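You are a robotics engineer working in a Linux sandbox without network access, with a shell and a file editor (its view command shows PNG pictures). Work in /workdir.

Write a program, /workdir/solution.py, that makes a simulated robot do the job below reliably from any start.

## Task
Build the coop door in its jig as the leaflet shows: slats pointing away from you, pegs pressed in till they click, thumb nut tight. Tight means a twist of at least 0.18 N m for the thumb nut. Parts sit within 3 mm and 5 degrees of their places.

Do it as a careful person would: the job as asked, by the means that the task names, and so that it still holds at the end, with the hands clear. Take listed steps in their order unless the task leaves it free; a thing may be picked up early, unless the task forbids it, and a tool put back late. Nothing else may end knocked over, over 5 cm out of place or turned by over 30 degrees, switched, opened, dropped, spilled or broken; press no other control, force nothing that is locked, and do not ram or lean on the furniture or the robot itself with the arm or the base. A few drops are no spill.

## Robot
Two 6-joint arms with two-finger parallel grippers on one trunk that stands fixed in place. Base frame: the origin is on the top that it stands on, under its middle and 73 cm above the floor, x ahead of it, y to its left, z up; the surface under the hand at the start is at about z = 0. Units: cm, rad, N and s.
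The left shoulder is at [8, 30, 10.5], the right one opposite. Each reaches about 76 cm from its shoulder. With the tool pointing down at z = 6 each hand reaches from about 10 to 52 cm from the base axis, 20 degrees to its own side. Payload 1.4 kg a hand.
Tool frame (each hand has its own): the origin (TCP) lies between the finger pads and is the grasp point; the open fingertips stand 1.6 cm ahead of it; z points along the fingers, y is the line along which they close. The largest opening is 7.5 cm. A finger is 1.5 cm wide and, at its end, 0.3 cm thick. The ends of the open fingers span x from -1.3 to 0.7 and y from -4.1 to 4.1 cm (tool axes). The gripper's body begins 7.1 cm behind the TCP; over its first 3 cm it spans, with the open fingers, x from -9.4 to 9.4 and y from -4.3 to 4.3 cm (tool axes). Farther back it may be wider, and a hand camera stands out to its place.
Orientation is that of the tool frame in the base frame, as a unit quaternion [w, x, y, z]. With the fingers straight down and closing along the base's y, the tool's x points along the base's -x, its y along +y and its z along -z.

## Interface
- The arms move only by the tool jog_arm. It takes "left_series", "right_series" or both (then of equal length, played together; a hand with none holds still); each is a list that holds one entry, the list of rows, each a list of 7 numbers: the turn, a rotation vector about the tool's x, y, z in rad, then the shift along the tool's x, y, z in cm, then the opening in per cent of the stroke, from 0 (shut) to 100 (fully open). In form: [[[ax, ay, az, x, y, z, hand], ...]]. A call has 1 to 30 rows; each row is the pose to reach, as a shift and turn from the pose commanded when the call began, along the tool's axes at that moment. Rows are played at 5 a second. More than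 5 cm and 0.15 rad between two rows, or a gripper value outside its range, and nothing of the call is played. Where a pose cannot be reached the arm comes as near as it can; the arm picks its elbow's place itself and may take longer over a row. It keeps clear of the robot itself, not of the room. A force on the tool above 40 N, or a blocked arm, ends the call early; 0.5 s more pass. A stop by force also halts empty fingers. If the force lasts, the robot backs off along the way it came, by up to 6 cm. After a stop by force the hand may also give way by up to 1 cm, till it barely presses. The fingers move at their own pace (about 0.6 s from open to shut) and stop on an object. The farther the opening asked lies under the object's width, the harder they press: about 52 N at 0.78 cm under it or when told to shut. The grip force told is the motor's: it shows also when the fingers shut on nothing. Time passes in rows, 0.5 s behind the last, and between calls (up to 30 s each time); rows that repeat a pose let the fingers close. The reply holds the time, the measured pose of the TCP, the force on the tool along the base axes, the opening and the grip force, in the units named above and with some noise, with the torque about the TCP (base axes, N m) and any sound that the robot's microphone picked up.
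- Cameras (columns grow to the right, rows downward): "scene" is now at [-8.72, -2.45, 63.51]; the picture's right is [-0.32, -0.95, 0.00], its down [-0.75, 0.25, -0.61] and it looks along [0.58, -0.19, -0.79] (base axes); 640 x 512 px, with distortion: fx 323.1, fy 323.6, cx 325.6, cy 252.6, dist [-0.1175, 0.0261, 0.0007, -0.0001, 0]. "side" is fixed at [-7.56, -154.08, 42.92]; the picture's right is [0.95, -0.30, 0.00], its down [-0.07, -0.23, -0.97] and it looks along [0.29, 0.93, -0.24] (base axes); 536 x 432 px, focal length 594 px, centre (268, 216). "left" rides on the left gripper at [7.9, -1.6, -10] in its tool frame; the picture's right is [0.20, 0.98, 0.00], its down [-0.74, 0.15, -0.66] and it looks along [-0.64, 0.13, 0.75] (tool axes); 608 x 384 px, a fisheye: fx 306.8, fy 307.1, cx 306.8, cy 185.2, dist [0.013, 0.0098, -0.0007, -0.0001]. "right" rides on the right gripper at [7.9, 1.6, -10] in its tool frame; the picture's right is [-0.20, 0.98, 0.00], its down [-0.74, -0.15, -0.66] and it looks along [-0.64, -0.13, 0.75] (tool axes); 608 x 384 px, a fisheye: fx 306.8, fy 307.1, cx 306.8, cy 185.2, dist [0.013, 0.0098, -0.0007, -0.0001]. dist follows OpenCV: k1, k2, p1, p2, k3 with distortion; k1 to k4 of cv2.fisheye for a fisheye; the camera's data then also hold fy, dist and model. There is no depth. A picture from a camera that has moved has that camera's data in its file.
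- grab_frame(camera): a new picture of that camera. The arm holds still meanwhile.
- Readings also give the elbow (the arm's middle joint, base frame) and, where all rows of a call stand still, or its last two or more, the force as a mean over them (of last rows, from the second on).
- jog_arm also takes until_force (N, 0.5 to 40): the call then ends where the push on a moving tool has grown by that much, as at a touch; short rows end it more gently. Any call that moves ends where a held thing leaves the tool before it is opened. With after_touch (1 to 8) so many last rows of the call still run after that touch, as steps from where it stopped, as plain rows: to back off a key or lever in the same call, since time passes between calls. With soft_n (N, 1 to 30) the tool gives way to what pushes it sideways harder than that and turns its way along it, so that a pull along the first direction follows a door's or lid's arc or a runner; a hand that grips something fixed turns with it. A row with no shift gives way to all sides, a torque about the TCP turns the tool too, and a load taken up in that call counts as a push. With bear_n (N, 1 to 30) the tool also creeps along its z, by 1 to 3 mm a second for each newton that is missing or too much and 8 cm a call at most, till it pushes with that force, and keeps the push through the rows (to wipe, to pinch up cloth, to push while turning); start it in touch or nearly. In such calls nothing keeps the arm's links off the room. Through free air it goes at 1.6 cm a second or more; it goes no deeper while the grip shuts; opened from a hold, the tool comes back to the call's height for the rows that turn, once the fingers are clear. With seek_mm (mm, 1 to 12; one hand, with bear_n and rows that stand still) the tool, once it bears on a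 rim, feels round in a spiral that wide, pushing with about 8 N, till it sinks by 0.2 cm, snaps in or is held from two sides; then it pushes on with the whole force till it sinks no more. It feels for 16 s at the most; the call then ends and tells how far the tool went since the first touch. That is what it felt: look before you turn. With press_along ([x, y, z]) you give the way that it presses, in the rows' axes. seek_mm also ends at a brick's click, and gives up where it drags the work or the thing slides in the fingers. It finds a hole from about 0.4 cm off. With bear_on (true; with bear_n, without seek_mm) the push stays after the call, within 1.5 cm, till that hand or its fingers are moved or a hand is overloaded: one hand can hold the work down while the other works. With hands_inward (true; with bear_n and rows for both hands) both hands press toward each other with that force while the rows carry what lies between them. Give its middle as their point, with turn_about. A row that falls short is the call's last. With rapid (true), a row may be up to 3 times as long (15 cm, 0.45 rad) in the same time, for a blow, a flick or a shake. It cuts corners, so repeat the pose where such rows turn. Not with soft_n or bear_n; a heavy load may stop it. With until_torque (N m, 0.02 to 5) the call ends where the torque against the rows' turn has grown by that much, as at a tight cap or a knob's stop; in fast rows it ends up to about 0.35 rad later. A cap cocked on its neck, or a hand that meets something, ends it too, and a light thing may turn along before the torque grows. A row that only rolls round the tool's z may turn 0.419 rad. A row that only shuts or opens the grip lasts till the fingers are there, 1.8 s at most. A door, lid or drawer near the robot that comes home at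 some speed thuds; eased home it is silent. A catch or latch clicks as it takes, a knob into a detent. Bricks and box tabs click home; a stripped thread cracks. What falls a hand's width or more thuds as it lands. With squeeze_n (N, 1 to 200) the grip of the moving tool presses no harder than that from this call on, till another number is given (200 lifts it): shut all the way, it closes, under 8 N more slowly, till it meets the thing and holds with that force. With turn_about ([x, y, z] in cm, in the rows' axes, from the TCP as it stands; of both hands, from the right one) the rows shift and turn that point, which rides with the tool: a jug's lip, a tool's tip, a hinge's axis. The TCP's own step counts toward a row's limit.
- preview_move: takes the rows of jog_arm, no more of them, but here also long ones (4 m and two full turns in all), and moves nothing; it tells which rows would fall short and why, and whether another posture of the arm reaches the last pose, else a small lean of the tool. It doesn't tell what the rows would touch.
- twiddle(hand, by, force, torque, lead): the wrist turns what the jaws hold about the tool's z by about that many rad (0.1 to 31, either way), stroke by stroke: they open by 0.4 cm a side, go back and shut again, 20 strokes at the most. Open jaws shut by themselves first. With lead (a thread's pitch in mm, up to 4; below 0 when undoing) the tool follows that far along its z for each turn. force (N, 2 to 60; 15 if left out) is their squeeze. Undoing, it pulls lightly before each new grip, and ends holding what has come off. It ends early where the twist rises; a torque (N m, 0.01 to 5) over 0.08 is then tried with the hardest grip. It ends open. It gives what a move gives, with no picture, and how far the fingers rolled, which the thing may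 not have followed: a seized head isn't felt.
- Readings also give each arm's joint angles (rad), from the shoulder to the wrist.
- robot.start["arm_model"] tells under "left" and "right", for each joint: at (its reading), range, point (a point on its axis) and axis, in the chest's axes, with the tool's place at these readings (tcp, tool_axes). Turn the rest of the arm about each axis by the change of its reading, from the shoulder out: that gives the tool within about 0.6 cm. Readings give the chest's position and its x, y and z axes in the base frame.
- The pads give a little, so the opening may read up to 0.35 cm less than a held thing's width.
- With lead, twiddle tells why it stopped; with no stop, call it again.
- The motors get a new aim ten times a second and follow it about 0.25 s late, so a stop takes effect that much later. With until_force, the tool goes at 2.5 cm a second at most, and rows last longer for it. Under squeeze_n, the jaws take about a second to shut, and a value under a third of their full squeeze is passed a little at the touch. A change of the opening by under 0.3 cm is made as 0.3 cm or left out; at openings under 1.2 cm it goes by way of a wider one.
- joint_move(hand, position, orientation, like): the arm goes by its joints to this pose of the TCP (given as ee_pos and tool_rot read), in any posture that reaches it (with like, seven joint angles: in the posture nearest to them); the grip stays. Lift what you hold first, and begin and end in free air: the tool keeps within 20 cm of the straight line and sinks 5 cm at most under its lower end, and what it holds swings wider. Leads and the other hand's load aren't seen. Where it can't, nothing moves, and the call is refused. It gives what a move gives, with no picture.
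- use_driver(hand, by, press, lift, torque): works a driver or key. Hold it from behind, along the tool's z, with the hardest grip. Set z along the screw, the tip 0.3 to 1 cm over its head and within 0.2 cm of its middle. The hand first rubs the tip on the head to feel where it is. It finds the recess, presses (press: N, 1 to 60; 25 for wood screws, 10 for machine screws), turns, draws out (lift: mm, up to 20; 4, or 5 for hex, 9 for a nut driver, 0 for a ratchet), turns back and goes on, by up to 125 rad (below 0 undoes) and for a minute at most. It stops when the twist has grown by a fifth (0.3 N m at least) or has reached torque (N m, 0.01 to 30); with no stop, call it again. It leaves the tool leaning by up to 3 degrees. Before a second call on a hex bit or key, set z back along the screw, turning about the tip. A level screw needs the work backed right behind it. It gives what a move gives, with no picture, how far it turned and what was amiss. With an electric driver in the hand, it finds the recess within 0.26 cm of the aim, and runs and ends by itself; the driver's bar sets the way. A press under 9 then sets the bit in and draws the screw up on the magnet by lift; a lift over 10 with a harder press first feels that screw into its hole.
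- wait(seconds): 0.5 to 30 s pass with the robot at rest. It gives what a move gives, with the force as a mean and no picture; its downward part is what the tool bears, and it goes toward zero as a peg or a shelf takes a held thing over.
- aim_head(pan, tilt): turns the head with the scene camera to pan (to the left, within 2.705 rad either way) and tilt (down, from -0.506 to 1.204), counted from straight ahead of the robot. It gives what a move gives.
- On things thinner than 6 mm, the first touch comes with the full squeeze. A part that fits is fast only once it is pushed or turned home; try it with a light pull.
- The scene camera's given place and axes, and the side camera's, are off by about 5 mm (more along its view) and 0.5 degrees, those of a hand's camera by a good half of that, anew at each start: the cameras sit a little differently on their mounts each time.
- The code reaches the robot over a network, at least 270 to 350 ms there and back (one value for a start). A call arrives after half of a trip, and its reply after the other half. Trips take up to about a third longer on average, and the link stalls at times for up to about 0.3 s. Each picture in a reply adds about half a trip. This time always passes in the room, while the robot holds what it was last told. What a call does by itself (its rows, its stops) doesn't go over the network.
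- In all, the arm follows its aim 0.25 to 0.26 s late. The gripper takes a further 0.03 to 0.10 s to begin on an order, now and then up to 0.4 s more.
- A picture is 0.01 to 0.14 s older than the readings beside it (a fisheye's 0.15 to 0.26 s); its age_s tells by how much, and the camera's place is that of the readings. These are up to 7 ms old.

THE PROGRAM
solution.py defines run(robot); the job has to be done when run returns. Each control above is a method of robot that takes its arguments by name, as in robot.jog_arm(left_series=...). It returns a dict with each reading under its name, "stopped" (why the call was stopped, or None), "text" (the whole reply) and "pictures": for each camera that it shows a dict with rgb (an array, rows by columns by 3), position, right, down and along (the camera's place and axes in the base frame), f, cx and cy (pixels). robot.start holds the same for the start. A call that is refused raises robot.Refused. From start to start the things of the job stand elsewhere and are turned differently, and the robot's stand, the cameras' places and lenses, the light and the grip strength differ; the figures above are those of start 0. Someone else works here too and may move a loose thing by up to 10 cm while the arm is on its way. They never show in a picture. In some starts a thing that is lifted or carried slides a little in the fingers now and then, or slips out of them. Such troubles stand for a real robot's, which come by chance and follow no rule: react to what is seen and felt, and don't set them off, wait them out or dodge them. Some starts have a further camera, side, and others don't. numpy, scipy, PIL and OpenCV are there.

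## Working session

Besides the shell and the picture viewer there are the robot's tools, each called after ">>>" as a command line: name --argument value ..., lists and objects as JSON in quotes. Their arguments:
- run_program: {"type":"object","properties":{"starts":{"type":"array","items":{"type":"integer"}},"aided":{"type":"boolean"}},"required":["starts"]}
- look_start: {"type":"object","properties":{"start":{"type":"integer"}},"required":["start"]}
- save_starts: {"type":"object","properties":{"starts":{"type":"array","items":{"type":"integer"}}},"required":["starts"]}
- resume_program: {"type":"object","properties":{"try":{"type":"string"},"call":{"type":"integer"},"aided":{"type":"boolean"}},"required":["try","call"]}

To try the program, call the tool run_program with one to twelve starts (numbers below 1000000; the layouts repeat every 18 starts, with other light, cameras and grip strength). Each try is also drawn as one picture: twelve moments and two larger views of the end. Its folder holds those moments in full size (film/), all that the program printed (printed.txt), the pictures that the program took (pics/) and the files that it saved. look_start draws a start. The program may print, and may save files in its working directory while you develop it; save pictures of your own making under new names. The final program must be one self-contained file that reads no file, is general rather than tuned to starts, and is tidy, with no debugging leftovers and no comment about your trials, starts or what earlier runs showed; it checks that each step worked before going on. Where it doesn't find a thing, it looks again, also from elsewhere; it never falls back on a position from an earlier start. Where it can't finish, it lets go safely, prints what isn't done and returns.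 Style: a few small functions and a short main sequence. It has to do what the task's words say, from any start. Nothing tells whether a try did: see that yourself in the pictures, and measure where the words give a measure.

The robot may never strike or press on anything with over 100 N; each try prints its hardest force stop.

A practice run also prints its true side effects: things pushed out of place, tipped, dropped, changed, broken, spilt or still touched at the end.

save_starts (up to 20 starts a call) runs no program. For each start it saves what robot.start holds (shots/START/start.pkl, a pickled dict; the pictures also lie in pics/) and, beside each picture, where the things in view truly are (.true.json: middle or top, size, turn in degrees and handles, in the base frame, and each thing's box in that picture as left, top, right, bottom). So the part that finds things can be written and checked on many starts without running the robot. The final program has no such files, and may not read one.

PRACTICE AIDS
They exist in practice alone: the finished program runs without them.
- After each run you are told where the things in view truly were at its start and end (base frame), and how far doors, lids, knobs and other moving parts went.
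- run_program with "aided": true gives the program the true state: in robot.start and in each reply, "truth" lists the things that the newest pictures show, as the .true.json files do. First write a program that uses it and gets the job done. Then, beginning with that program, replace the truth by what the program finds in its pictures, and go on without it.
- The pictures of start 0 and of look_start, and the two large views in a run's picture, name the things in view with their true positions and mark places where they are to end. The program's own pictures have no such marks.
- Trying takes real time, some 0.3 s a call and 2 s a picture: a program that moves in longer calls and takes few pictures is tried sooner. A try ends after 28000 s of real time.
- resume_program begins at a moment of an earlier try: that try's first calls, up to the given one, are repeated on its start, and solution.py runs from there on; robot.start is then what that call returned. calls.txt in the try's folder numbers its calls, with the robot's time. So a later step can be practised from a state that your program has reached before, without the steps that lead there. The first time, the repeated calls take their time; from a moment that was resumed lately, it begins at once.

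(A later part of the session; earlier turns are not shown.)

```bash
cd /workdir && cat src/50_find.py src/60_plan.py
```

```text
# ---------------------------------------------------------------- finding things

LYING = np.array([3, 3, 0, 0, 0, 0.5])      # how far a fit may shift and turn a thing that lies flat


def outline(view, pieces, M):
    """Points on a thing's outline as the camera sees it (in the thing's axes), with their outward picture normals."""
    eye, points, normals = view.pose[:3, 3], [], []
    shadows = [((carry(M, p) - eye)[:, :2] / np.maximum(eye[2] - carry(M, p)[:, 2:], 0.1)).astype(np.float32) for p in pieces]
    spacing = np.clip(np.ptp(np.concatenate(pieces)) / 30, 0.2, 0.6)
    for piece, shadow in zip(pieces, shadows):
        hull = piece[cv2.convexHull(shadow, returnPoints=False)[:, 0]]
        for a, b in zip(hull, np.roll(hull, -1, 0)):
            count = int(np.ceil(norm(b - a) / spacing))
            for point in a + (b - a) * ((np.arange(count) + 0.5) / count)[:, None]:
                way = carry(M, [point])[0] - eye
                if not any(cv2.pointPolygonTest(cv2.convexHull(other), tuple(way[:2] / max(-way[2], 0.1)), False) > 0
                           for other in shadows if other is not shadow):
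                    points.append(point)
                    normals.append((b - a) / norm(b - a))
    points = np.array(points)
    along = view.pixel(carry(M, points + 0.01 * np.array(normals))) - view.pixel(carry(M, points))
    return points, along[:, ::-1] * [-1, 1] / norm(along, axis=1, keepdims=True)


def find_edges(view, kind, pixels, normals, reach):
    """How far out along each normal the kind's colour ends, whether that place is in view and whether it ends there."""
    steps = np.arange(-np.ceil(reach) - 3, np.ceil(reach) + 3.1, 0.5)
    tones, clear = view.sample(pixels[:, None] + steps[:, None] * normals[:, None])
    inside, weights = tones[:, :3].mean(1), [0.4 if kind.tones[0] else 0, 1, 1]
    alike = clear[:, 0] & (kind.likeness(*inside.T) > 0.5)
    own = np.median(inside[alike], 0) if alike.sum() > 3 else kind.tones
    contrast = (own - tones[:, -3:].mean(1)) * weights
    contrast = np.where(clear[:, -1:] & (norm(contrast, axis=1, keepdims=True) > 0.04), contrast, kind.tones * weights)
    size = np.maximum(norm(contrast, axis=1), 0.06)
    drop = -ndimage.gaussian_filter1d((tones * weights * contrast[:, None]).sum(2) / size[:, None] ** 2, 2, axis=1, order=1)
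    clear = ndimage.minimum_filter1d(clear, 7, axis=1)
    rows, at = np.arange(len(pixels)), (drop * clear * np.exp(-0.5 * (steps / reach) ** 2))[:, 4:-4].argmax(1) + 4
    before, peak, after = (drop[rows, at + i] for i in (-1, 0, 1))
    shift = steps[at] + 0.5 * np.clip((after - before) / np.maximum(2 * (2 * peak - before - after), 1e-9), -1, 1)
    within = kind.likeness(*(sum(tones[rows, np.maximum(at - i, 0)] for i in (4, 5, 6)) / 3).T)
    return shift, clear[:, len(steps) // 2], clear[rows, at] & (peak > 0.04) & (within > 0.3)


def find_hole(view, M, reach=0.7, step=0.04):
    """The middle of a dark round hole near the origin of M, in its plane; None if none is in clear view."""
    x, y = np.mgrid[-reach - 0.8:reach + 0.8:step, -reach - 0.8:reach + 0.8:step]
    points = carry(M, np.dstack([x, y, 0 * x]))
    tones, clear = view.sample(view.pixel(points))
    light, r = np.exp(tones[..., 0]), np.hypot(*np.ogrid[-19:20, -19:20]) * step
    core, ring = (cv2.filter2D(light, -1, np.float32(part / part.sum())) for part in (r < 0.35, (r > 0.55) & (r < 0.75)))
    best = np.unravel_index(np.where(np.hypot(x, y) < reach, core / ring, 9).argmin(), x.shape)
    away = np.hypot(x - x[best], y - y[best])
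    if core[best] > 0.65 * ring[best] or not clear[away < 0.7].all():
        return None
    dark = ramp(light, 0.8 * ring[best], 0.5 * (ring[best] + core[best])) * (away < 0.62)
    return (points * dark[..., None]).sum((0, 1)) / dark.sum()


def fit_pose(view, kind, guess, freedom=LYING, reaches=(1.0, 0.5, 0.25, 0.15), holed=True):
    """Moves a thing's pose till its outline and holes lie on the picture's.

    Returns the pose, the share of the outline in view, and the share of that which the picture bears out.
    """
    x, M = np.zeros(6), guess
    for reach in reaches:
        points, normals = outline(view, kind.pieces, M)
        pixels = view.pixel(carry(M, points))
        scale = view.focal[0] / np.median(norm(carry(M, points) - view.pose[:3, 3], axis=1))
        shift, shown, found = find_edges(view, kind, pixels, normals, max(reach * scale, 2))
        if found.sum() < 6:
            return M, shown.mean(), 0.0
        targets = (pixels + shift[:, None] * normals)[found]
        holes = [(hole, find_hole(view, M @ pose(hole))) for hole in kind.holes if holed and reach < 0.3]
        holes = np.reshape([pair for pair in holes if pair[1] is not None], (-1, 2, 3))

        def residuals(x):
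            M = guess @ pose(*(x * freedom).reshape(2, 3))
            edges = ((view.pixel(carry(M, points[found])) - targets) * normals[found]).sum(1)
            edges /= (1 + (edges / max(0.8, 0.4 * reach * scale)) ** 2) ** 0.25
            return np.r_[edges, 8 * (view.pixel(carry(M, holes[:, 0])) - view.pixel(holes[:, 1])).ravel(), x]

        x = least_squares(residuals, x, max_nfev=8).x
        M = guess @ pose(*(x * freedom).reshape(2, 3))
    found[found] = np.abs(residuals(x)[:found.sum()]) < max(1.1, 0.08 * scale)
    ends = np.abs(points[:, 1]) < 0.47 * kind.width
    agreed = [(found & shown & part).sum() / max((shown & part).sum(), 1) for part in (True, ends)]
    return M, min(shown.mean(), 2 * shown[ends].mean()), min(agreed[0], agreed[1] + 0.15)


def stands_out(view, kind, M):
    """How much more of the kind's colour lies within a thing's outline (in its worst piece) than just round it."""
    hulls = [cv2.convexHull(np.int32(16 * view.pixel(carry(M, piece)))) for piece in kind.pieces]
    masks = [cv2.fillConvexPoly(np.zeros(view.clear.shape, np.uint8), hull, 1, shift=4) > 0 for hull in hulls]
    away = cv2.distanceTransform(np.uint8(~np.any(masks, 0)), cv2.DIST_L2, 3)
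    ring = (away > 1.5) & (away < 2.5 + 0.4 * view.focal[0] / norm(M[:3, 3] - view.pose[:3, 3]))
    shares = [kind.likeness(*view.tones[part & (view.clear > 0)].T) for part in masks + [ring]]
    shares = [share.mean() if len(share) else 0.5 for share in shares]
    return min(shares[:-1]) - shares[-1]


def candidates(view, kind, level):
    """Rough poses at which the kind's footprint matches its colour in the view from above."""
    step, eye = np.clip(kind.width / 8, 0.2, 0.5), view.pose[:3, 3]
    reach = 2.0 * (eye[2] - level)
    low, high = np.maximum(TABLE[0], eye[:2] - reach), np.minimum(TABLE[1], eye[:2] + reach)
    points, tones, clear = view.plan(low, high, level + kind.height / 2, step)
    clear &= norm(points[..., :2] - eye[:2], axis=2) < reach
    votes = np.float32((kind.likeness(*np.moveaxis(tones, -1, 0)) - 0.4) * clear)
    half = int((kind.length / 2 + 2.5) / step)
    yaws = np.arange(0, 360 if kind is PEG else min(kind.period, 180), min(45, 140 / kind.length))
    scores = []
    for yaw in yaws:
        shape = np.zeros((2 * half + 1,) * 2, np.uint8)
        for piece in kind.pieces:
            corners = carry(flat(0, 0, 0, yaw), piece)[:, 1::-1] / step + half
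            cv2.fillConvexPoly(shape, cv2.convexHull(np.int32(16 * corners)), 1, shift=4)
        away = ndimage.distance_transform_edt(1 - shape) * step
        ring = (away > 0.3) & (away < 0.4 + 3 * step)
        scores.append(cv2.filter2D(votes, -1, np.float32(shape / shape.sum() - ring / ring.sum()), borderType=cv2.BORDER_CONSTANT))
    best, turn, found = np.max(scores, 0), np.argmax(scores, 0), []
    while best.max() > 0.38 and len(found) < 12:
        at = np.unravel_index(best.argmax(), best.shape)
        found.append(flat(*points[at][:2], level, yaws[turn[at]]))
        local = np.abs(carry(inv(found[-1]), points))
        best[(local[..., 0] < 0.5 * kind.length + 0.5) & (local[..., 1] < 0.5 * kind.width + 0.8)] = 0
    return found


def same(kind, M, other):
    """Whether two things of a kind can't lie at both of these poses."""
    x, y, z = np.abs((inv(M) @ other)[:3, 3])
    return x < 0.7 * kind.length and y < 0.8 * kind.width and z < 1


def find(view, kind, level=0.0):
    """The poses of all things of this kind that lie at the level in good view."""
    fits, found = [], []
    for guess in candidates(view, kind, level):
        for turn in np.arange(0.0, kind.period, 180):
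            M, shown, agreed = fit_pose(view, kind, guess @ about(2, turn))
            if shown > 0.6 and agreed > 0.6 and (kind is not NUT or find_hole(view, M @ up(NUT_THICK), 0.3) is not None):
                fits.append(((agreed + stands_out(view, kind, M)) / 2, M))
    for score, M in sorted(fits, key=lambda fit: -fit[0]):
        if score > kind.sure and not any(same(kind, M, other) or same(kind, other, M) for other in found):
            found.append(M)
    return found


def largest_patch(view, low, height, gap, test):
    """The points of a level plane that make the largest patch whose tones pass the test, bridging gaps of some cells."""
    points, tones, clear = view.plan(low, TABLE[1], height, 0.25)
    passed = ndimage.binary_opening(clear & test(*np.moveaxis(cv2.GaussianBlur(tones, (0, 0), 0.7), -1, 0)))
    labels, count = ndimage.label(ndimage.binary_dilation(passed, iterations=gap))
    labels *= passed
    return points[labels == 1 + np.bincount(labels.ravel())[1:].argmax()][:, :2] if count else np.zeros((0, 2))


def find_frame(view):
    """The pose of the red door frame, its long side across x; None if it isn't in full view."""
    patch = largest_patch(view, TABLE[0], FRAME_TOP, 1, lambda light, red, yellow: red > 0.27)
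    middle, sides, angle = cv2.minAreaRect(np.float32(patch))
    return flat(*middle, 0, wrap(angle, 90)) if np.abs(np.sort(sides) - [23, 32]).max() < 2.5 else None


def find_leaflet(view, frame):
    """The pose of the pale leaflet that leans behind the jig, from its foot; None if it isn't in view."""
    patch = largest_patch(view, frame[:2, 3] + [13, -45], 0, 6,
                          lambda light, red, yellow: (light > -0.1) & (abs(red + 0.095) < 0.04) & (abs(yellow + 0.135) < 0.045))
    if len(patch) < 2000:
        return None
    front = np.percentile(patch[:, 0], 0.5)
    foot = patch[patch[:, 0] < front + 4, 1]
    return flat(front - 0.5, (foot.min() + foot.max()) / 2) @ about(1, LEAFLET_LEAN)


# ---------------------------------------------------------------- planning

def gaps(points, solids):
    """Each point's distance from the nearest solid (a pose, and points whose bounding box it fills)."""
    least, spread = np.full(points.shape[:-1], 8.0), points.reshape(-1, 3)
    low, high = spread.min(0) - 8, spread.max(0) + 8
    for M, corners in solids:
        if (carry(M, corners).min(0) < high).all() and (carry(M, corners).max(0) > low).all():
            out = np.abs(carry(inv(M), points) - (corners.min(0) + corners.max(0)) / 2) - np.ptp(corners, axis=0) / 2
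            least = np.minimum(least, norm(np.maximum(out, 0), axis=-1) + np.minimum(out.max(-1), 0))
    return least


def skin(kind):
    """Points along the edges of a kind's bounding box."""
    corners = box(*np.transpose([kind.points.min(0), kind.points.max(0)]))
    return np.concatenate(np.linspace(corners[:4], corners[4:], int(kind.length / 1.2) + 2))


def clearance(arm, q, opening, solids, cargo=np.zeros((0, 3)), tips_free=0.0):
    """The least room round the arm, its hand and its cargo (points in the tool frame) at each set of joint angles.

    The lowest 'tips_free' cm of room over the table are not asked of the fingers and the cargo.
    """
    near = np.r_[finger_points(opening, 3).reshape(-1, 3), cargo]
    balls = np.r_[np.c_[near, np.zeros(len(near))], BODY, [[*arm.mount[:3, 3] + [0.6, 0, -0.7], 1.9]]]
    places = carry(arm.stand(arm.errors), arm.chain(q)[1])
    links = np.stack([places[:, 4], places[:, 3], 0.7 * places[:, 3] + 0.3 * places[:, 2]], 1)
    points = np.concatenate([carry(arm.true(q), balls[:, :3]), links], 1)
    floor = points[..., 2] + np.r_[np.full(len(near), tips_free), np.zeros(points.shape[1] - len(near))]
    upper_arm = norm(points[:, :, None] - np.linspace(places[:, 1], places[:, 2], 8, axis=1)[:, None], axis=3).min(2) - 4.5
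    room = np.min([gaps(points, solids), floor, WALL - points[..., 1], upper_arm], 0) - np.r_[balls[:, 3], 3.8, 3.8, 3.2]
    return room.min(1) - 3 * (np.abs(q[:, None] - arm.barred).max(2) < 0.15).any(1)


def leeway(arm, q):
    """How far the nearest joint is from the end of its range, in degrees."""
    return np.degrees(np.minimum(q - arm.limits[0], arm.limits[1] - q).min(-1))


def route(arm, end, solids, cargo):
    """Joint waypoints to the joint angles 'end': straight there if that is clear, else over the top or drawn in."""
    ends = np.array([arm.q, end])
    poses, routes, worst = arm.true(ends), [[end]], []
    for height in (9, 12, 16):
        tops = arm.solve(up(np.maximum(height - poses[:, 2, 3], 0)) @ poses, ends)[0]
        drawn = [np.r_[q[0], 0.1, 1.6, 1.1, q[4:]] for q in tops]
        routes += [[*tops, end], [tops[0], *drawn, tops[1], end]]
    rooms = clearance(arm, ends, arm.opening, solids, cargo)
    for waypoints in routes:
        rows = np.array(arm.rows(waypoints, 1.2))
        wanted = (rooms - 0.2 + 0.15 * norm(arm.true(rows)[:, None, :3, 3] - poses[:, :3, 3], axis=2)).min(1)
        worst.append((clearance(arm, rows, arm.opening, solids, cargo) - np.minimum(wanted, 2)).min())
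        if worst[-1] > 0:
            break
    return routes[int(np.argmax(worst))]


def rate(arm, tools, opening, solids):
    """How good each tool pose is to work at: room round it (1 cm counts in full) and joint range. Below 0 is unfit."""
    q, reached = arm.solve(tools)
    above, also = arm.solve(up(HOVER) @ tools, q)
    score, good = np.full(len(tools), -9.0), reached & also
    if good.any():
        room = clearance(arm, q[good], opening, solids, tips_free=0.9)
        room = np.minimum(room, clearance(arm, (q + above)[good] / 2, opening, solids))
        score[good] = np.minimum(room, 1) - np.clip(1 - np.minimum(leeway(arm, q), leeway(arm, above))[good] / 12, 0, 1) * 0.3
    return score


def grips(places, gap, yaws, tilts, leans=0):
    """Tool poses, in a thing's axes, for every mix of places along it, yaws, tilts and leans, with a gap under the fingers."""
    x, yaw, tilt, lean = combos(places, yaws, tilts, leans)
    tools = flat(x, 0, 0, yaw) @ about(0, lean) @ pinch(0, 0, 0, 0, tilt)
    return up(gap - carry(tools, finger_points(2.2).reshape(-1, 3))[..., 2].min(1)) @ tools


HOVER = 3.5
HEAD = carry(PEG_LYING, [[0, 0, 3.2]])[0]
# The grips with which each kind is built in, best first, and those that only serve to lay it down elsewhere.
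WORK_GRIPS = {BRACE: grips(0, 0.3, [0, 180], [15, 25, 5]), SLAT: grips(-4, 0.2, 0, [15, 8, 22]),
              PEG: grips(HEAD[0], 0.05, 0, 42), BUTTON: grips(0, 0.2, [0, 180], [10, 0, 20]),
              NUT: tool(0, 0, 2.2, np.arange(22.5, 360, 45))}
SPARE_GRIPS = {BRACE: grips([0, -3, 3, -6, 6], 0.35, [0, 180], [0, 20, 35, -15]),
               SLAT: grips([0, -3, 3, -6, 6], 0.3, [0, 180], [0, 20, 35]),
               PEG: np.r_[grips(HEAD[0], 0.05, [0, 180, 20, -20, 160, -160, 40, -40, 140, -140], [0, 15, -20, 30, 44], [0, -20, 20]),
                          grips(0, 0.0, [90, -90], [0, 15, -15, 30, 44])],
               BUTTON: np.r_[grips([0, -2, 2], 0.25, [0, 180, 25, -25, 155, -155], [0, 20, -20, 35, 44]),
                             grips(0, 0.25, [90, -90], [0, 20, 35, 44])],
               NUT: grips(0, 0.3, np.arange(22.5, 360, 45), [0, 20, -20, 35, 44])}


def span(kind, grip):
    """How wide a kind is between the fingers of a grip."""
    part = kind.pieces[0] if kind.length < 5 else box((-0.7, 0.7), (-kind.width / 2, kind.width / 2), (0, 1))
    return np.ptp(part @ grip[:3, 1]) if abs(grip[0, 1]) < 0.95 else kind.length


class Plan:
    """How to take a thing: the arm, the grip in the thing's axes, the opening, and the spot to lay it at, if any."""

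    def __init__(self, score, arm=None, grip=None, opening=None, spot=None):
        self.score, self.arm, self.grip, self.opening, self.spot = score, arm, grip, opening, spot


def plan_grip(arm, kind, M, solids):
    """The best work grip on a thing at M."""
    work, opening = WORK_GRIPS[kind], kind.width + 1.3
    score = rate(arm, M @ work, opening, solids) - np.linspace(0, 0.03, len(work))
    return Plan(score.max(), arm, work[score.argmax()], opening)


def free_spots(arm, kind, solids):
    """Free places on the table where the arm could take such a thing with a work grip, and their scores."""
    bearing, radius, turn = combos(np.arange(-100, 91, 5), np.arange(22, 46, 3), np.arange(-90, 91, 30 if kind.length < 9 else 15))
    spots = flat(*(arm.base[:2, None] + radius * [np.cos(np.radians(bearing)), np.sin(np.radians(bearing))]), 0, bearing + turn)
    points = carry(spots, skin(kind))
    inland = np.minimum(points[..., :2] - TABLE[0], TABLE[1] - points[..., :2]).min((1, 2)) - 4
    room = np.minimum(gaps(points, solids).min(1), inland)
    keep = np.argsort(np.random.default_rng(0).random(len(room)) - np.minimum(room, 3.5))[:min(500, (room > 1).sum())]
    worth = np.minimum(room[keep] / 3, rate(arm, spots[keep] @ WORK_GRIPS[kind][0], kind.width + 1.3, solids))
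    return spots[keep][worth > 0.3], worth[worth > 0.3]


def plan_relay(builder, arms, kind, M, solids):
    """The best way for one of the arms to move a thing from M to a spot from which the builder can build it in."""
    (spots, worth), spare, best = free_spots(builder, kind, solids), SPARE_GRIPS[kind], Plan(-9)
    spans = np.round([span(kind, grip) for grip in spare], 1)
    awkward = (np.abs(spare[:, 0, 1]) * 0.6 * (kind is not NUT) + np.abs(spare[:, 2, 1]) * 1.2 + (1 + spare[:, 2, 2]) / 2
               + np.abs(carry(spare, [PAD])[:, 0, 0] - HEAD[0] * (kind is PEG)) / 30)
    for arm, margin in [(arm, margin) for arm in arms for margin in (1.3, 0.6) if len(spots)]:
        openings, taking = np.minimum(spans + margin + (arm.side == "left"), 7.5), np.zeros(len(spare))
        for opening in np.unique(openings):
            taking[openings == opening] = rate(arm, M @ spare[openings == opening], opening, solids)
        taking = np.minimum(taking, margin - 0.3) - awkward
        for i in np.argsort(-taking)[:12]:
            if taking[i] > best.score + 0.05:
                laying = np.minimum(rate(arm, spots @ spare[i], openings[i], solids), worth)
                score = taking[i] + np.minimum(laying - 0.5, 0) + 0.2 * (laying - 1) - norm(spots[:, :2, 3] - M[:2, 3], axis=1) / 300
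                best = max(best, Plan(score.max(), arm, spare[i], openings[i], spots[score.argmax()]), key=lambda plan: plan.score)
    return best


def lookouts(arm, points, solids, near):
    """Joint angles from which the hand's camera shows the points: close, steep and like the tool pose 'near' first."""
    yaw, tilt, slant, far = combos(np.arange(0, 360, 20), [-15, 0, 20, 40], [15, 27, 40], [16, 20, 25, 31])
    aims = arm.mount[:3, 3] * [1, 0, 1] + far[:, None] * np.c_[-np.sin(np.radians(slant)), 0 * far, np.cos(np.radians(slant))]
    tools = tool(*points.mean(0), yaw, tilt) @ pose(-aims)
    shown = arm.lens.sample(arm.lens.project(carry(inv(tools @ arm.eye()), points)))[1].mean(1)
    score = 4 * shown - far / 20 - np.maximum(tilt + slant - 20, 0) / 50 - norm((tools - near)[:, :3, :3], axis=(1, 2)) / 4
    q, reached = arm.solve(tools)
    score, q = score[reached], q[reached]
    if len(q):
        score += 5 * np.minimum(clearance(arm, q, 7.5, solids) - 1.8, 0)
    return q[np.argsort(-score)]
```

```bash
cd /workdir && cat src/70_bench.py src/75_carry.py
```

```text
# ---------------------------------------------------------------- the bench: what lies where

POLE, FOOT, FOOT_PLATE = box((-5, 5), (-5, 5), (0, 12)), box((-4.5, 4.5), (-4.5, 4.5), (0, 15)), box((-4, 4), (-10, 10), (0, 0.4))
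PARKED = {"left": [0, -0.3, 1.6, 0.6, 1.57, 0], "right": [-1.3, -0.3, 1.6, 0.6, 1.57, 0]}
# Views for measuring an arm and searching the table: bearing and distance from its foot, height, yaw from the bearing, tilt.
FRAME_VIEWS = [(4, -7, 14, -20, 0), (4, -5, 14, 0, 12), (8, -3, 12, -60, 0), (-5, -3, 12, 70, 0), (0, -1, 12, -95, -25),
               (5, 2, 12, 95, -35), (0, 3, 12, 0, 38)]      # bearing and distance count from the frame's
TABLE_VIEWS = {"right": [(-12, 24, 14, 0, 0), (-20, 42, 13, 0, 20), (-28, 32, 12, -80, 0), (-35, 46, 13, 0, 30), (-38, 24, 13, 0, 5),
                         (-48, 38, 12, 70, 25), (-55, 42, 13, 0, 15), (-62, 24, 14, 0, 0), (-75, 32, 12, -80, 20), (-82, 36, 12, 0, 30),
                         (-92, 24, 13, 0, 0), (-60, 26, 12, 90, 0), (-20, 22, 12, -90, 0), (30, 22, 13, 90, 0)],
               "left": [(-20, 24, 14, 0, 5), (-35, 30, 14, 0, 0), (-5, 22, 14, 0, 0), (-5, 36, 12, 0, 30), (-10, 42, 13, 0, 10),
                        (-20, 36, 13, -70, 0), (-12, 30, 11, -95, -10), (-30, 26, 13, 60, 10), (-28, 40, 10, 20, 40), (-42, 36, 13, 0, 0)]}


class Thing:
    """A loose thing, where it was last seen and from how far."""

    def __init__(self, kind, M, distance=99.0):
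        self.kind, self.pose, self.distance = kind, M, distance


class Bench:
    def __init__(self, robot):
        self.robot, self.things, self.frame, self.held, self.stud = robot, [], None, None, None
        self.right, self.left = self.arms = Arm(robot, "right"), Arm(robot, "left")
        self.fixed = [(flat(0, 0), POLE)] + [(flat(*arm.base[:2]), part) for arm in self.arms for part in (FOOT, FOOT_PLATE)]

    def all(self, kind):
        return [thing for thing in self.things if thing.kind is kind]

    def solids(self, but=None):
        return self.fixed + [(thing.pose, piece) for thing in self.things if thing is not but for piece in thing.kind.pieces]

    def go(self, arm, end, cargo=np.zeros((0, 3)), settle=False):
        """Takes an arm to joint angles, after parking the other one."""
        other = self.left if arm is self.right else self.right
        if end is not PARKED[arm.side]:
            self.park(other)
        for _ in range(3):
            if arm.follow(route(arm, end, self.solids(), cargo), settle=settle):
                return
            arm.barred = np.r_[arm.barred, [arm.q]]
            arm.move(up(3) @ arm.aim(), 1.0)
        arm.barred = np.r_[arm.barred, [end]]
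        raise Lost

    def travel(self, arm, goal, cargo=np.zeros((0, 3)), settle=False):
        end = arm.solve(goal)[0]
        if np.abs((arm.true(end) - goal) * [20, 20, 20, 1]).max() > 1:
            raise Lost
        self.go(arm, end, cargo, settle)

    def park(self, arm):
        if np.abs(arm.q - PARKED[arm.side]).max() > 0.05:
            self.go(arm, PARKED[arm.side])

    def snap(self, arm):
        view = arm.snap()
        view.balance(arm.tone)
        hide_hand(view, view.pose @ inv(arm.eye()), arm.read("gripper_width"))
        return view

    def notice(self, view, kinds):
        """Brings the list of things up to date with a picture. Returns those it shows."""
        shown = []
        for M, corners in self.fixed:
            view.hide(carry(M, corners))
        for kind in kinds:
            for M in find(view, kind):
                new = Thing(kind, M, norm(M[:3, 3] - view.pose[:3, 3]))
                old = [thing for thing in self.all(kind) if thing not in shown and same(kind, M, thing.pose)]
                closer = [thing for thing in old if thing.distance < 0.75 * new.distance and norm((thing.pose - M)[:3, 3]) < 1.5]
                shown.append(closer[0] if closer else new)
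                self.things = [thing for thing in self.things if thing not in old] + shown[-1:]
            for thing in self.all(kind):
                middle = 0.6 * skin(kind) + 0.4 * kind.points.mean(0)
                tones, clear = view.sample(view.pixel(carry(thing.pose, middle))[None])
                near = norm(thing.pose[:3, 3] - view.pose[:3, 3]) < 1.7 * view.pose[2, 3]
                if thing not in shown and near and clear.mean() > 0.9 and kind.likeness(*tones[0].T).mean() < 0.15:
                    self.things.remove(thing)
        return shown

    def overview(self, pan=-0.25, tilt=0.92):
        """A picture of the head's camera, with the arms out of the way."""
        for arm in self.arms:
            self.park(arm)
        self.robot.aim_head(pan=pan, tilt=tilt)
        view = View(self.robot.grab_frame(camera="scene")["pictures"]["scene"])
        view.balance(table_tone(view))
        return view

    def find_jig(self):
        for pan, tilt in ((-0.25, 0.92), (-0.5, 0.8), (0, 1.0)):
            view = self.overview(pan, tilt)
            frame = find_frame(view)
            leaflet = None if frame is None else find_leaflet(view, frame)
            if leaflet is not None:
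                self.frame = frame
                self.fixed += [(frame, part) for part in JIG] + [(leaflet, LEAFLET)]
                return self.notice(view, [BRACE, SLAT, BLOCK])
        raise Trouble("the frame and the leaflet aren't to be seen")

    def tour(self, arm, stations):
        """Pictures of the hand's camera from stations round the arm's foot."""
        arm.opening = 7.5
        for bearing, radius, height, yaw, tilt in stations:
            x, y = arm.base[:2] + radius * np.array([np.cos(np.radians(bearing)), np.sin(np.radians(bearing))])
            q, reached = arm.solve(tool(x, y, height, bearing + yaw, tilt))
            if reached and clearance(arm, q[None], 7.5, self.fixed)[0] > 2:
                self.go(arm, q, settle=True)
                yield arm.snap()

    def measure(self, arm, stations, holes, doubt):
        """Fits an arm's errors on a tour of the stations. Returns the tour's pictures."""
        views = list(self.tour(arm, stations))
        arm.tone = np.median([table_tone(view) for view in views], 0)
        for view in views:
            view.balance(arm.tone)
        calibrate(arm, views, holes, doubt)
        for view in views:
            hide_hand(view, view.pose @ inv(arm.eye()), 7.5)
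        return views

    def survey(self):
        """Finds the jig and the parts, and measures both arms' errors."""
        self.find_jig()
        holes = np.concatenate([carry(thing.pose, SLAT.holes) for thing in self.all(SLAT)])
        for view in self.measure(self.left, TABLE_VIEWS["left"], holes, 0.7):
            self.notice(view, [SLAT])
        x, y = self.frame[:2, 3] - self.right.base[:2]
        stations = list(np.add(FRAME_VIEWS, [np.degrees(np.arctan2(y, x)), np.hypot(x, y), 0, 0, 0])) + TABLE_VIEWS["right"]
        for view in self.measure(self.right, stations, carry(self.frame, HOLES), 0.03):
            self.notice(view, [PEG, BUTTON, NUT, BLOCK])

    def search(self, kind):
        """Looks all over the table for a kind of thing."""
        self.notice(self.overview(), [BRACE, SLAT, BUTTON])
        for arm in self.arms:
            for view in self.tour(arm, TABLE_VIEWS[arm.side]) if not self.all(kind) else []:
                view.balance(arm.tone)
                hide_hand(view, view.pose @ inv(arm.eye()), 7.5)
                self.notice(view, KINDS)
                if self.all(kind):
                    return

    def inspect(self, kind, guesses):
        """Looks at a part that was just built in. Returns its pose, fitted from the best of the guesses."""
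        arm = self.right
        arm.opening = 7.5
        stations = lookouts(arm, carry(guesses[0], skin(kind)), self.solids(), arm.aim())
        for reaches in ((0.4, 0.25, 0.15), (1.0, 0.5, 0.25, 0.15)):
            self.go(arm, stations[0], settle=True)
            view = self.snap(arm)
            fits = [fit_pose(view, kind, guess, LYING, reaches, kind is SLAT) for guess in guesses]
            M, _, agreed = max(fits, key=lambda fit: fit[2])
            print('   inspect', kind.name, ['%.2f' % fit[2] for fit in fits], twist(inv(guesses[0]) @ M) * [57.3, 57.3, 57.3, 1, 1, 1])      # DEV
            if agreed > 0.4:
                return M
            stations = stations[np.abs(stations - stations[0]).max(1) > 0.5]
        raise Trouble(f"the {kind.name} isn't to be seen at its place")

    def look(self, arm, thing, near):
        """Looks at a thing from close by. Returns it as it lies now, or None if it is gone."""
        arm.opening = 7.5
        stations = lookouts(arm, carry(thing.pose, skin(thing.kind)), self.solids(), near)
        for _ in range(3):
            if len(stations):
                self.go(arm, stations[0], settle=True)
                thing.distance = 99.0
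                shown = [new for new in self.notice(self.snap(arm), KINDS if arm is self.right else [SLAT]) if new.kind is thing.kind]
                apart = [norm((new.pose - thing.pose)[:3, 3]) for new in shown]
                if shown and min(apart) < 0.4 * thing.kind.length + 1:
                    return shown[int(np.argmin(apart))]
                if thing not in self.things:
                    return None
                stations = stations[np.abs(stations - stations[0]).max(1) > 0.5]
        self.things.remove(thing)


# ---------------------------------------------------------------- taking and carrying

class Held:
    """A thing in a hand: its pose in the tool frame, and the opening at which it was gripped."""

    def __init__(self, arm, kind, M):
        self.arm, self.kind, self.pose, self.width, self.seen = arm, kind, M, arm.read("gripper_width"), False

    def there(self):
        return abs(self.arm.read("gripper_width") - self.width) < 0.3 * self.width

    def tool_for(self, goal):
        """The tool pose that puts the thing at the goal."""
        return goal @ inv(self.pose)

    def where(self):
        return self.arm.where() @ self.pose


def measure_hold(bench, freedom):
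    """Measures how the held thing sits in the hand, where a picture shows it. Returns the picture."""
    held = bench.held
    view = bench.snap(held.arm)
    hand = view.pose @ inv(held.arm.eye())
    M, shown, agreed = fit_pose(view, held.kind, hand @ held.pose, np.array(freedom), (0.35, 0.25, 0.15))
    print('   hold', held.kind.name, 'shown %.2f agreed %.2f' % (shown, agreed), twist(inv(hand @ held.pose) @ M) * [57.3, 57.3, 57.3, 1, 1, 1])      # DEV
    held.seen = agreed > 0.4
    if held.seen:
        held.pose = inv(hand) @ M
    return view


def take(bench, arm, kind, M, grip, opening):
    """Shuts the fingers on a thing at M, with a grip given in its axes. None if they don't find it there."""
    arm.opening = opening
    bench.travel(arm, up(HOVER) @ M @ grip)
    if arm.settle(M @ grip, within=0.2) < 0.5:
        width = arm.grip(0)
        held = Held(arm, kind, inv(grip) @ pose(M[:3, :3].T @ (M @ grip - arm.where())[:3, 3] * [1, 0, 1]))
        print('   take', kind.name, M[:3, 3], round(heading(M)), 'off', (arm.where() - M @ grip)[:3, 3], 'width', held.width)      # DEV
        if 0.75 * kind.width - 0.2 < width < opening - 0.15:
            bench.held = held
            return held
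        arm.grip(opening)
    arm.move(up(HOVER) @ M @ grip, 1.2)


def pick(bench, thing, plan):
    """Grips a loose thing and lifts it."""
    held = take(bench, plan.arm, thing.kind, thing.pose, plan.grip, plan.opening)
    if held is None:
        raise Lost
    if thing.kind.length > 10:
        meant = held.pose
        measure_hold(bench, [0.5, 0.1, 0.05, 0, 0.002, 0.01])
        if not held.seen or norm((meant - held.pose)[:3, 3]) > 0.8:
            let_go(bench)
            raise Lost
        held.pose = meant
    bench.things.remove(thing)
    held.arm.move(up(HOVER) @ held.arm.aim(), 1.2)
    return held


def bring(bench, goal, settle=True):
    """Carries the held thing to a pose in free air."""
    held = bench.held
    if held.there():
        bench.travel(held.arm, held.tool_for(goal), carry(held.pose, skin(held.kind)), settle)
    if not held.there():
        raise Lost


def let_go(bench, margin=1.0):
    held, bench.held = bench.held, None
    held.arm.grip(min(held.width + margin, 7.5))
    held.arm.move(up(HOVER) @ held.arm.aim(), 1.2)


def lay(bench, spot):
    """Puts the held thing down on the table."""
    held = bench.held
    bring(bench, up(HOVER) @ spot, False)
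    held.arm.move(held.tool_for(up(0.05) @ spot), 1.0, True)
    bench.things.append(Thing(held.kind, spot))
    let_go(bench, 1.4)


def free_hand(bench):
    """Lays down what a hand still holds, or notes where it fell."""
    held = bench.held
    if held and held.there():
        held.arm.move(up(HOVER) @ held.arm.aim(), 1.2)
        alike = held.pose @ about(2, np.arange(0.0, 360, held.kind.period))
        held.pose = alike[norm((WORK_GRIPS[held.kind][0] @ alike)[:, :3, :3] - np.eye(3), axis=(1, 2)).argmin()]
        spots, worth = free_spots(bench.right, held.kind, bench.solids())
        score = np.minimum(rate(held.arm, held.tool_for(spots), held.width + 1.4, bench.solids()), worth)
        lay(bench, spots[(score - norm((spots - held.where())[:, :2, 3], axis=1) / 300).argmax()])
    elif held:
        bench.things.append(Thing(held.kind, flat(*held.where()[:2, 3], 0, heading(held.where()))))
        bench.held = None


def make_plan(bench, thing, arms):
    solids = bench.solids(thing)
    plan = plan_grip(bench.right, thing.kind, thing.pose, solids) if bench.right in arms else Plan(-9)
    return plan if plan.score > 0.25 else plan_relay(bench.right, arms, thing.kind, thing.pose, solids)


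def choose(bench, kind):
    """The thing of a kind to take next, and how: one that can be built in as it lies, else the easiest to move."""
    things = sorted(bench.all(kind), key=lambda thing: norm(thing.pose[:2, 3] - bench.frame[:2, 3]))
    direct = [plan_grip(bench.right, kind, thing.pose, bench.solids(thing)).score > 0.25 for thing in things]
    plans = []
    for thing in [thing for thing, fit in zip(things, direct) if fit] or things:
        plans.append((thing, make_plan(bench, thing, bench.arms if thing.pose[1, 3] > 0 else [bench.right])))
        if plans[-1][1].score > 0.25:
            break
    return max(plans, key=lambda pair: pair[1].score)


def fetch(bench, kind):
    """Takes a thing of this kind in a work grip, after laying it down more handily where that is needed."""
    for _ in range(8):
        if not bench.all(kind):
            bench.search(kind)
        if not bench.all(kind):
            raise Trouble(f"no {kind.name} is to be found")
        thing, first = choose(bench, kind)
        if first.score < -1.5:
            raise Trouble(f"the {kind.name} is out of reach")
        thing = bench.look(first.arm, thing, thing.pose @ first.grip)
        plan = make_plan(bench, thing, [first.arm]) if thing else Plan(-9)
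        if plan.score > min(first.score, 0) - 0.4:
            held = pick(bench, thing, plan)
            if plan.spot is None:
                return held
            lay(bench, plan.spot)
    raise Lost
```

```bash
cd /workdir && cat src/80_steps.py src/90_main.py dev/rs.py dev/e7.py dev/tail.py dev/build.sh
```

```text
# ---------------------------------------------------------------- the steps

TIGHT = 0.27      # N m on the nut, with a margin over the 0.18 asked
TAPS = sorted(zip(*combos(range(-2, 3), range(-2, 3))), key=lambda tap: np.hypot(tap[0], 1.1 * tap[1]))[:21]


def glide(held, goals, pace=0.5, rock=0.6):
    """Takes a held thing through poses, whatever it touches, and rocks it there. Returns how far above the last it stays."""
    arm = held.arm
    rows = arm.rows(arm.solve(held.tool_for(np.array(goals)), arm.q)[0], pace)
    arm.play(rows + (arm.shake(rows[-1], rock) if rock else rows[-1:]))
    print('   glide', (held.where() - goals[-1])[:3, 3], np.degrees(twist(inv(goals[-1]) @ held.where())[:3]), 'F', arm.read('wrist_force'), arm.read('ft_torque'), arm.read('gripper_width'))      # DEV
    if not held.there():
        raise Lost
    return (held.where() - goals[-1])[2, 3]


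def best_seat(bench, seats, height=0.0):
    """Of some poses that are all right for the held thing, the handiest, as judged at a height above them."""
    held = bench.held
    tools = held.tool_for(up(height) @ seats)
    score = rate(held.arm, tools, held.width + 1, bench.solids()) - np.abs(held.arm.solve(tools)[0][:, 5]) / 50
    return seats[score.argmax()]


def aside(held, goal, ahead, left=0.0, above=0.0):
    """The goal, shifted away from the hand's camera, to its left and upward."""
    yaw = heading(held.tool_for(goal)) + 180
    return flat(0, 0, 0, yaw) @ flat(ahead, left, above) @ flat(0, 0, 0, -yaw) @ goal


def enter(held, mouth, step, dip):
    """Lowers a part into its hole or onto its stud, tapping round the place till it dips. Returns the pose at the mouth."""
    for ahead, left in TAPS:
        goal = aside(held, mouth, step * ahead, step * left)
        held.arm.settle(held.tool_for(up(0.4) @ goal))
        if glide(held, [up(-dip) @ goal], 0.3, 0.5) < 0.47 * dip:
            return goal
        glide(held, [up(0.5) @ goal], rock=0)
    raise Lost


def misplaced(kind, M, seat):
    turned = abs(wrap(heading(M) - heading(seat), kind.period))
    return turned > 3 or np.abs(carry(M, kind.points) - carry(seat, kind.points)).max() > 0.45


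def leave(bench, seat, *astray):
    """Lets the held part go and looks at it. If it isn't at its seat, as at one of the poses 'astray', takes it up again."""
    held = bench.held
    let_go(bench, 0.9)
    M = bench.inspect(held.kind, [seat, *astray])
    if not misplaced(held.kind, M, seat):
        bench.fixed += [(seat, piece) for piece in held.kind.pieces]
    elif take(bench, held.arm, held.kind, M, inv(held.pose), held.width + 1.1):
        raise Lost
    else:
        raise Trouble(f"the {held.kind.name} lies askew")


def fit_brace(bench):
    """Pushes the brace's far end into its corner, then leans the other on the frame and swings it till it drops in."""
    held = fetch(bench, BRACE)
    seat = best_seat(bench, bench.frame @ flat(0, 0, BRACE_SEAT, np.array([-58.0, 122.0])), 3)
    way = -np.sign(held.pose[0, 0])
    tip = flat(way * BRACE.length / 2, 0)

    def slanted(ahead, height, pitch, yaw=0.0):
        return seat @ tip @ flat(way * ahead, way * max(ahead, 0) / 4, height, yaw) @ about(1, way * pitch) @ inv(tip)

    bring(bench, slanted(-1, 2.5, 7), False)
    held.arm.settle(held.tool_for(slanted(-1, 0.7, 6)))
    glide(held, [slanted(1.2, 0.7, 6)], 0.3)
    glide(held, [slanted(1.2, 1.3, -1.5, yaw) for yaw in (0, 3, -3, 0)], 0.12)
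    if glide(held, [slanted(0.3, -0.2, 0)]) > 0.45:
        raise Lost
    leave(bench, seat, slanted(0, 0, 3.3))


def fit_slat(bench, groove):
    """Draws a slat back against the stop and lowers it into its groove."""
    held, seat = fetch(bench, SLAT), bench.frame @ flat(0, groove, FRAME_TOP)
    bring(bench, seat @ flat(0.6, 3, 2.5))
    measure_hold(bench, [1.0, 0.1, 0.15, 0, 0.05, 0.01])
    held.arm.move(held.tool_for(seat @ flat(0.6, 0, 2)))
    held.arm.settle(held.tool_for(seat @ flat(0.6, 0, 0.6)))
    glide(held, [seat @ flat(-0.5, 0, 0.5)])
    glide(held, [seat @ flat(-0.5, y, -0.15) for y in (0, 0.6, -0.6, 0)], 0.3)
    glide(held, [seat @ flat(-0.2, 0, -0.05)])
    leave(bench, seat)


def press(bench, place):
    """Presses a peg that stands in its hole with the shut fingers' ends. True if it clicked and is down."""
    arm, nudge = bench.right, np.zeros(2)
    tools = tool(*place, DOOR_TOP + 1.2, np.arange(0, 360, 30.0)) @ pose([-0.2, 0, -1.6])
    home = tools[(rate(arm, tools, 0, bench.solids()) - norm((tools - arm.aim())[:, :3, :3], axis=(1, 2)) / 20).argmax()]
    arm.opening = 0
    bench.travel(arm, up(3) @ home)
    arm.settle(up(1.5) @ home)
    for depth in np.arange(-0.45, 2.5, 0.35):
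        clicked = "snap" in arm.sounds
        moved = arm.move(flat(*nudge, -depth) @ home, 0.3)
        off, force = (arm.where() - home)[:3, 3], arm.read("wrist_force")[2]
        nudge = np.clip(nudge - 0.6 * off[:2], -0.7, 0.7)
        print('   press %.1f' % depth, off, arm.read('wrist_force'), arm.sounds)      # DEV
        if clicked or not moved or force > 32 or norm(off[:2]) > 0.6 or off[2] < -0.6:
            break
    arm.move(up(HOVER) @ home, 1.2)
    return "snap" in arm.sounds and off[2] < 0.25


def fit_peg(bench, hole):
    """Stands a peg in its hole, through the slat into the frame, and presses it home."""
    held, mouth = fetch(bench, PEG), carry(bench.frame, [[*hole[:2], DOOR_TOP]])[0]
    goal = best_seat(bench, flat(*mouth, np.arange(0, 360, 10.0)) @ inv(PEG_LYING), -1.75)
    bring(bench, aside(held, goal, 2.3, 0, 0.9))
    place = find_hole(measure_hold(bench, [0.02, 0.02, 0.5, 0, 0, 0]), flat(*mouth))
    print('   hole', None if place is None else place - mouth)      # DEV
    if place is None:
        raise Lost
    goal = enter(held, pose(place - mouth) @ goal, 0.25, 0.85)
    held.arm.sounds = ""
    for _ in range(3):
        if glide(held, [up(-1.1) @ goal] + [flat(x, y, -1.75) @ goal for x, y in [*circle(-0.35, 6), (0, 0)]], 0.3, 0.5) > 0.95:
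            raise Lost
        stands = held.where()
        let_go(bench, 0.9)
        if press(bench, place[:2]):
            bench.fixed.append((flat(*mouth[:2], DOOR_TOP - 2.6), UPRIGHT_PEG[0]))
            return
        held = take(bench, bench.right, PEG, stands, inv(held.pose), PEG.width + 1.2)
        if held is None:
            break
    raise Trouble("a peg doesn't click home")


def fit_button(bench):
    """Slips the turn button down the stud, along the slats."""
    held = fetch(bench, BUTTON)
    seat = best_seat(bench, bench.frame @ flat(*STUD, BOSS_TOP, np.array([0.0, 180.0])), 3)
    mouth = up(STUD_TOP - BOSS_TOP) @ seat
    bring(bench, up(0.9) @ mouth)
    measure_hold(bench, [1, 0.02, 0.02, 0, 0.03, 0.01])
    goal = enter(held, mouth, 0.14, 0.65)
    for depth in (1.7, STUD_TOP - BOSS_TOP + 0.1):
        if glide(held, [up(-depth) @ goal], 0.3) > 0.5:
            raise Lost
    bench.stud = held.where()[:2, 3]
    leave(bench, seat)


def roll(arm, place, begin, end, **options):
    """Turns the upright tool about its own axis, from one yaw to another."""
    rows = arm.rows(arm.solve(tool(*place, np.linspace(begin, end, int(abs(end - begin) / 6.5) + 2)[1:]))[0], 1)
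    return arm.play(rows + rows[-1:], **options)


def regrip(arm, place, yaw):
    """Lets the nut go and takes it by other flats, as far back as the wrist allows. Returns the new yaw."""
    back = yaw + 45 * ((100 - yaw) // 45)
    arm.grip(NUT.width + 1)
    roll(arm, place, yaw, back)
    arm.settle(tool(*place, back))
    if abs(arm.grip(0) - NUT.width) > 0.6:
        raise Trouble("the thumb nut isn't on its stud")
    return back


def screw_down(arm, place):
    """Turns the nut, gripped at yaw 0, stroke by stroke till it seats, then little by little till it is tight."""
    yaw, drag = 0.0, [0.08]
    for _ in range(30):
        if roll(arm, place, yaw, -90, until_torque=0.12):
            drag.append(arm.read("ft_torque")[2])
            print('   stroke', arm.where()[:3, 3] - place, arm.read('wrist_force'), arm.read('ft_torque'), arm.read('gripper_width'))      # DEV
            yaw = regrip(arm, place, -90.0)
            continue
        yaw, twists = wrap(heading(arm.where()) + 180), [0, 0]
        yaw = regrip(arm, place, yaw) if yaw < -40 else yaw
        for yaw in yaw - np.arange(2, 48, 2.5):
            q = arm.solve(tool(*place, yaw), arm.q)[0]
            arm.play([q] + arm.shake(q, 0.5))
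            twists.append(arm.read("ft_torque")[2] - np.median(drag))
            print('   tight %.1f %.1f %.2f' % (yaw, wrap(heading(arm.where()) + 180), twists[-1]), arm.read('wrist_force'), arm.read('gripper_width'), arm.sounds)      # DEV
            if np.mean(twists[-2:]) > TIGHT:
                return
        yaw = regrip(arm, place, yaw)
    raise Trouble("the thumb nut doesn't get tight")


def fit_nut(bench):
    """Starts the thumb nut on the stud and screws it down."""
    held, seat = fetch(bench, NUT), bench.frame @ flat(*STUD, BOSS_TOP)
    mouth = flat(*bench.stud, STUD_TOP, heading(tool(0, 0, 0) @ held.pose))
    bring(bench, up(0.9) @ mouth)
    measure_hold(bench, [1, 0.02, 0.02, 0, 0, 0])
    goal = enter(held, mouth, 0.14, 0.65)
    glide(held, [up(-1.0) @ goal], 0.3, 0.5)
    try:
        screw_down(held.arm, np.r_[goal[:2, 3], held.tool_for(up(-0.9) @ goal)[2, 3]])
    finally:
        let_go(bench, 1.3)
    bench.fixed.append((up(BUTTON.height) @ seat, NUT.points))
    if misplaced(BUTTON, bench.inspect(BUTTON, [seat]), seat):
        raise Trouble("the turn button has turned with the nut")


# ---------------------------------------------------------------- the job

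def persist(bench, step, *args):
    """Does a step, anew where it miscarries."""
    for _ in range(6):
        try:
            free_hand(bench)
            return step(bench, *args)
        except Lost:
            print('   LOST', _tb.format_exc().split('\n')[-5:-3])      # DEV
    raise Trouble("it keeps going wrong")


STEPS = ([("survey", Bench.survey), ("brace", fit_brace)]
         + [(f"slat {number}", fit_slat, groove) for number, groove in enumerate(GROOVES, 1)]
         + [(f"peg {number}", fit_peg, hole) for number, hole in enumerate(HOLES, 1)]
         + [("turn button", fit_button), ("thumb nut", fit_nut)])


def stand_clear(bench):
    """Lays down what is still held and draws both arms back."""
    for action in (free_hand, lambda _: bench.park(bench.right), lambda _: bench.park(bench.left)):
        try:
            action(bench)
        except (Lost, Trouble, bench.robot.Refused):
            print("An arm couldn't be drawn back all the way.")


def run(robot):
    bench, steps = Bench(robot), list(STEPS)
    try:
        while steps:
            persist(bench, *steps[0][1:])
            steps.pop(0)
    except (Trouble, robot.Refused) as reason:
        print(f"Not done: {', '.join(step[0] for step in steps)} ({reason}).")
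    stand_clear(bench)
# dev helpers: keep / restore / report
def keep(bench):
    DEV.setdefault('states', {})[len(bench.robot.log) + DEV.get('base', 0)] = dict(frame=bench.frame, fixed=list(bench.fixed), things=[(KINDS.index(t.kind), t.pose, t.distance) for t in bench.things],
        arms=[dict(errors=a.errors, q=a.q, opening=a.opening, tone=a.tone, reply={k: v for k, v in a.reply.items() if k != 'pictures'}) for a in bench.arms])
def report(bench, tag, names=''):
    v = bench.robot.grab_frame(camera='right')
    print(tag, [(t['name'][-5:], t['centre'], t['yaw'], t['tilt']) for t in v.get('truth') or [] if abs(t['centre'][0] - 37) < 14 and abs(t['centre'][1] + 19) < 16 and names in t['name']])
    keep(bench)
def restore(robot, run, call):
    import pickle
    D = pickle.load(open(f'/workdir/runs/{run}/log.pkl', 'rb')); S = D['extra']['states'][call]
    robot.start = D['start']; DEV['base'] = call
    bench = Bench(robot); bench.frame = S['frame']; bench.fixed += S['fixed'][5:]
    bench.things = [Thing(KINDS[k], M, d) for k, M, d in S['things']]
    for a, s in zip(bench.arms, S['arms']): a.__dict__.update(s)
    return bench


def run(robot):
    bench = Bench(robot)
    for name, *step in STEPS:
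        print('STEP', name)
        try: persist(bench, *step)
        except (Trouble, robot.Refused) as e:
            print('TROUBLE', name, e); _print('TROUBLE', name, e)
            DEV['bad'] = DEV.get('bad', 0) + 1
            if name in ('survey', 'turn button') or DEV['bad'] > 1: break
        if name == 'survey': print('frame', bench.frame[:2, 3], [t.kind.name[-4:] for t in bench.things])
        report(bench, name, {'survey': 'xx', 'turn button': 'ut', 'thumb nut': 'ut'}.get(name, name.split()[0]))
    else:
        if DEV.get('strip'):
            arm = bench.right; place = np.r_[bench.stud, 8.6]; arm.opening = 4.8; bench.fixed.pop()
            bench.travel(arm, tool(*bench.stud, 12, 90), settle=True); arm.settle(tool(*place, 90)); print('width', arm.grip(0))
            for yaw in np.arange(85, -90, -5.0):
                q = arm.solve(tool(*place, yaw), arm.q)[0]; arm.play([q] + arm.shake(q, 0.5))
                print('strip %.0f %.1f' % (yaw, wrap(heading(arm.where()) + 180)), arm.read('ft_torque')[2], arm.read('gripper_width'), arm.sounds)
                if 'crack' in arm.sounds: break
            arm.grip(4); arm.move(up(3) @ arm.aim())
    stand_clear(bench)


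# ---------------------------------------------------------------- DEV
import pickle as _pk, time as _tm, traceback as _tb
class Logger:
    def __init__(s, robot): s._r = robot; s.start = robot.start; s.log = []; s.Refused = robot.Refused; s.truth = robot.start.get('truth')
    def __getattr__(s, name):
        def call(**k):
            r = getattr(s._r, name)(**k)
            e = dict(r); e['pictures'] = {c: {a: b for a, b in p.items() if a != 'rgb'} for c, p in (r.get('pictures') or {}).items()}
            s.log.append(dict(name=name, args=k, reply=e))
            if r.get('truth'): s.truth = r['truth']
            if r.get('stopped'): print('  [%d] %s stopped: %s' % (len(s.log), name, r['stopped']))
            return r
        return call
_run = run
DEV = {"strip": True}
_print = print
np.set_printoptions(suppress=True, linewidth=220, precision=2)
def print(*a):
    with open('out.txt', 'a') as f: _print('[%d]' % len(DEV['robot'].log), *a, file=f)
def run(robot):
    r = Logger(robot); DEV['robot'] = r; t = _tm.process_time()
    try: _run(r)
    except Exception as e: print(_tb.format_exc()); _print('CRASH', repr(e)[:100])
    finally:
        _pk.dump(dict(start=robot.start, log=r.log, extra={k: v for k, v in DEV.items() if k != 'robot'}), open('log.pkl', 'wb'))
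        _print('calls', len(r.log), 'cpu %.0f' % (_tm.process_time() - t))
#!/bin/bash
# usage: dev/build.sh [extra files...]   (dev build, with logger)
cd /workdir; cat src/[0-9]*.py "$@" dev/tail.py > solution.py; python3 -m py_compile solution.py && wc -l solution.py
```

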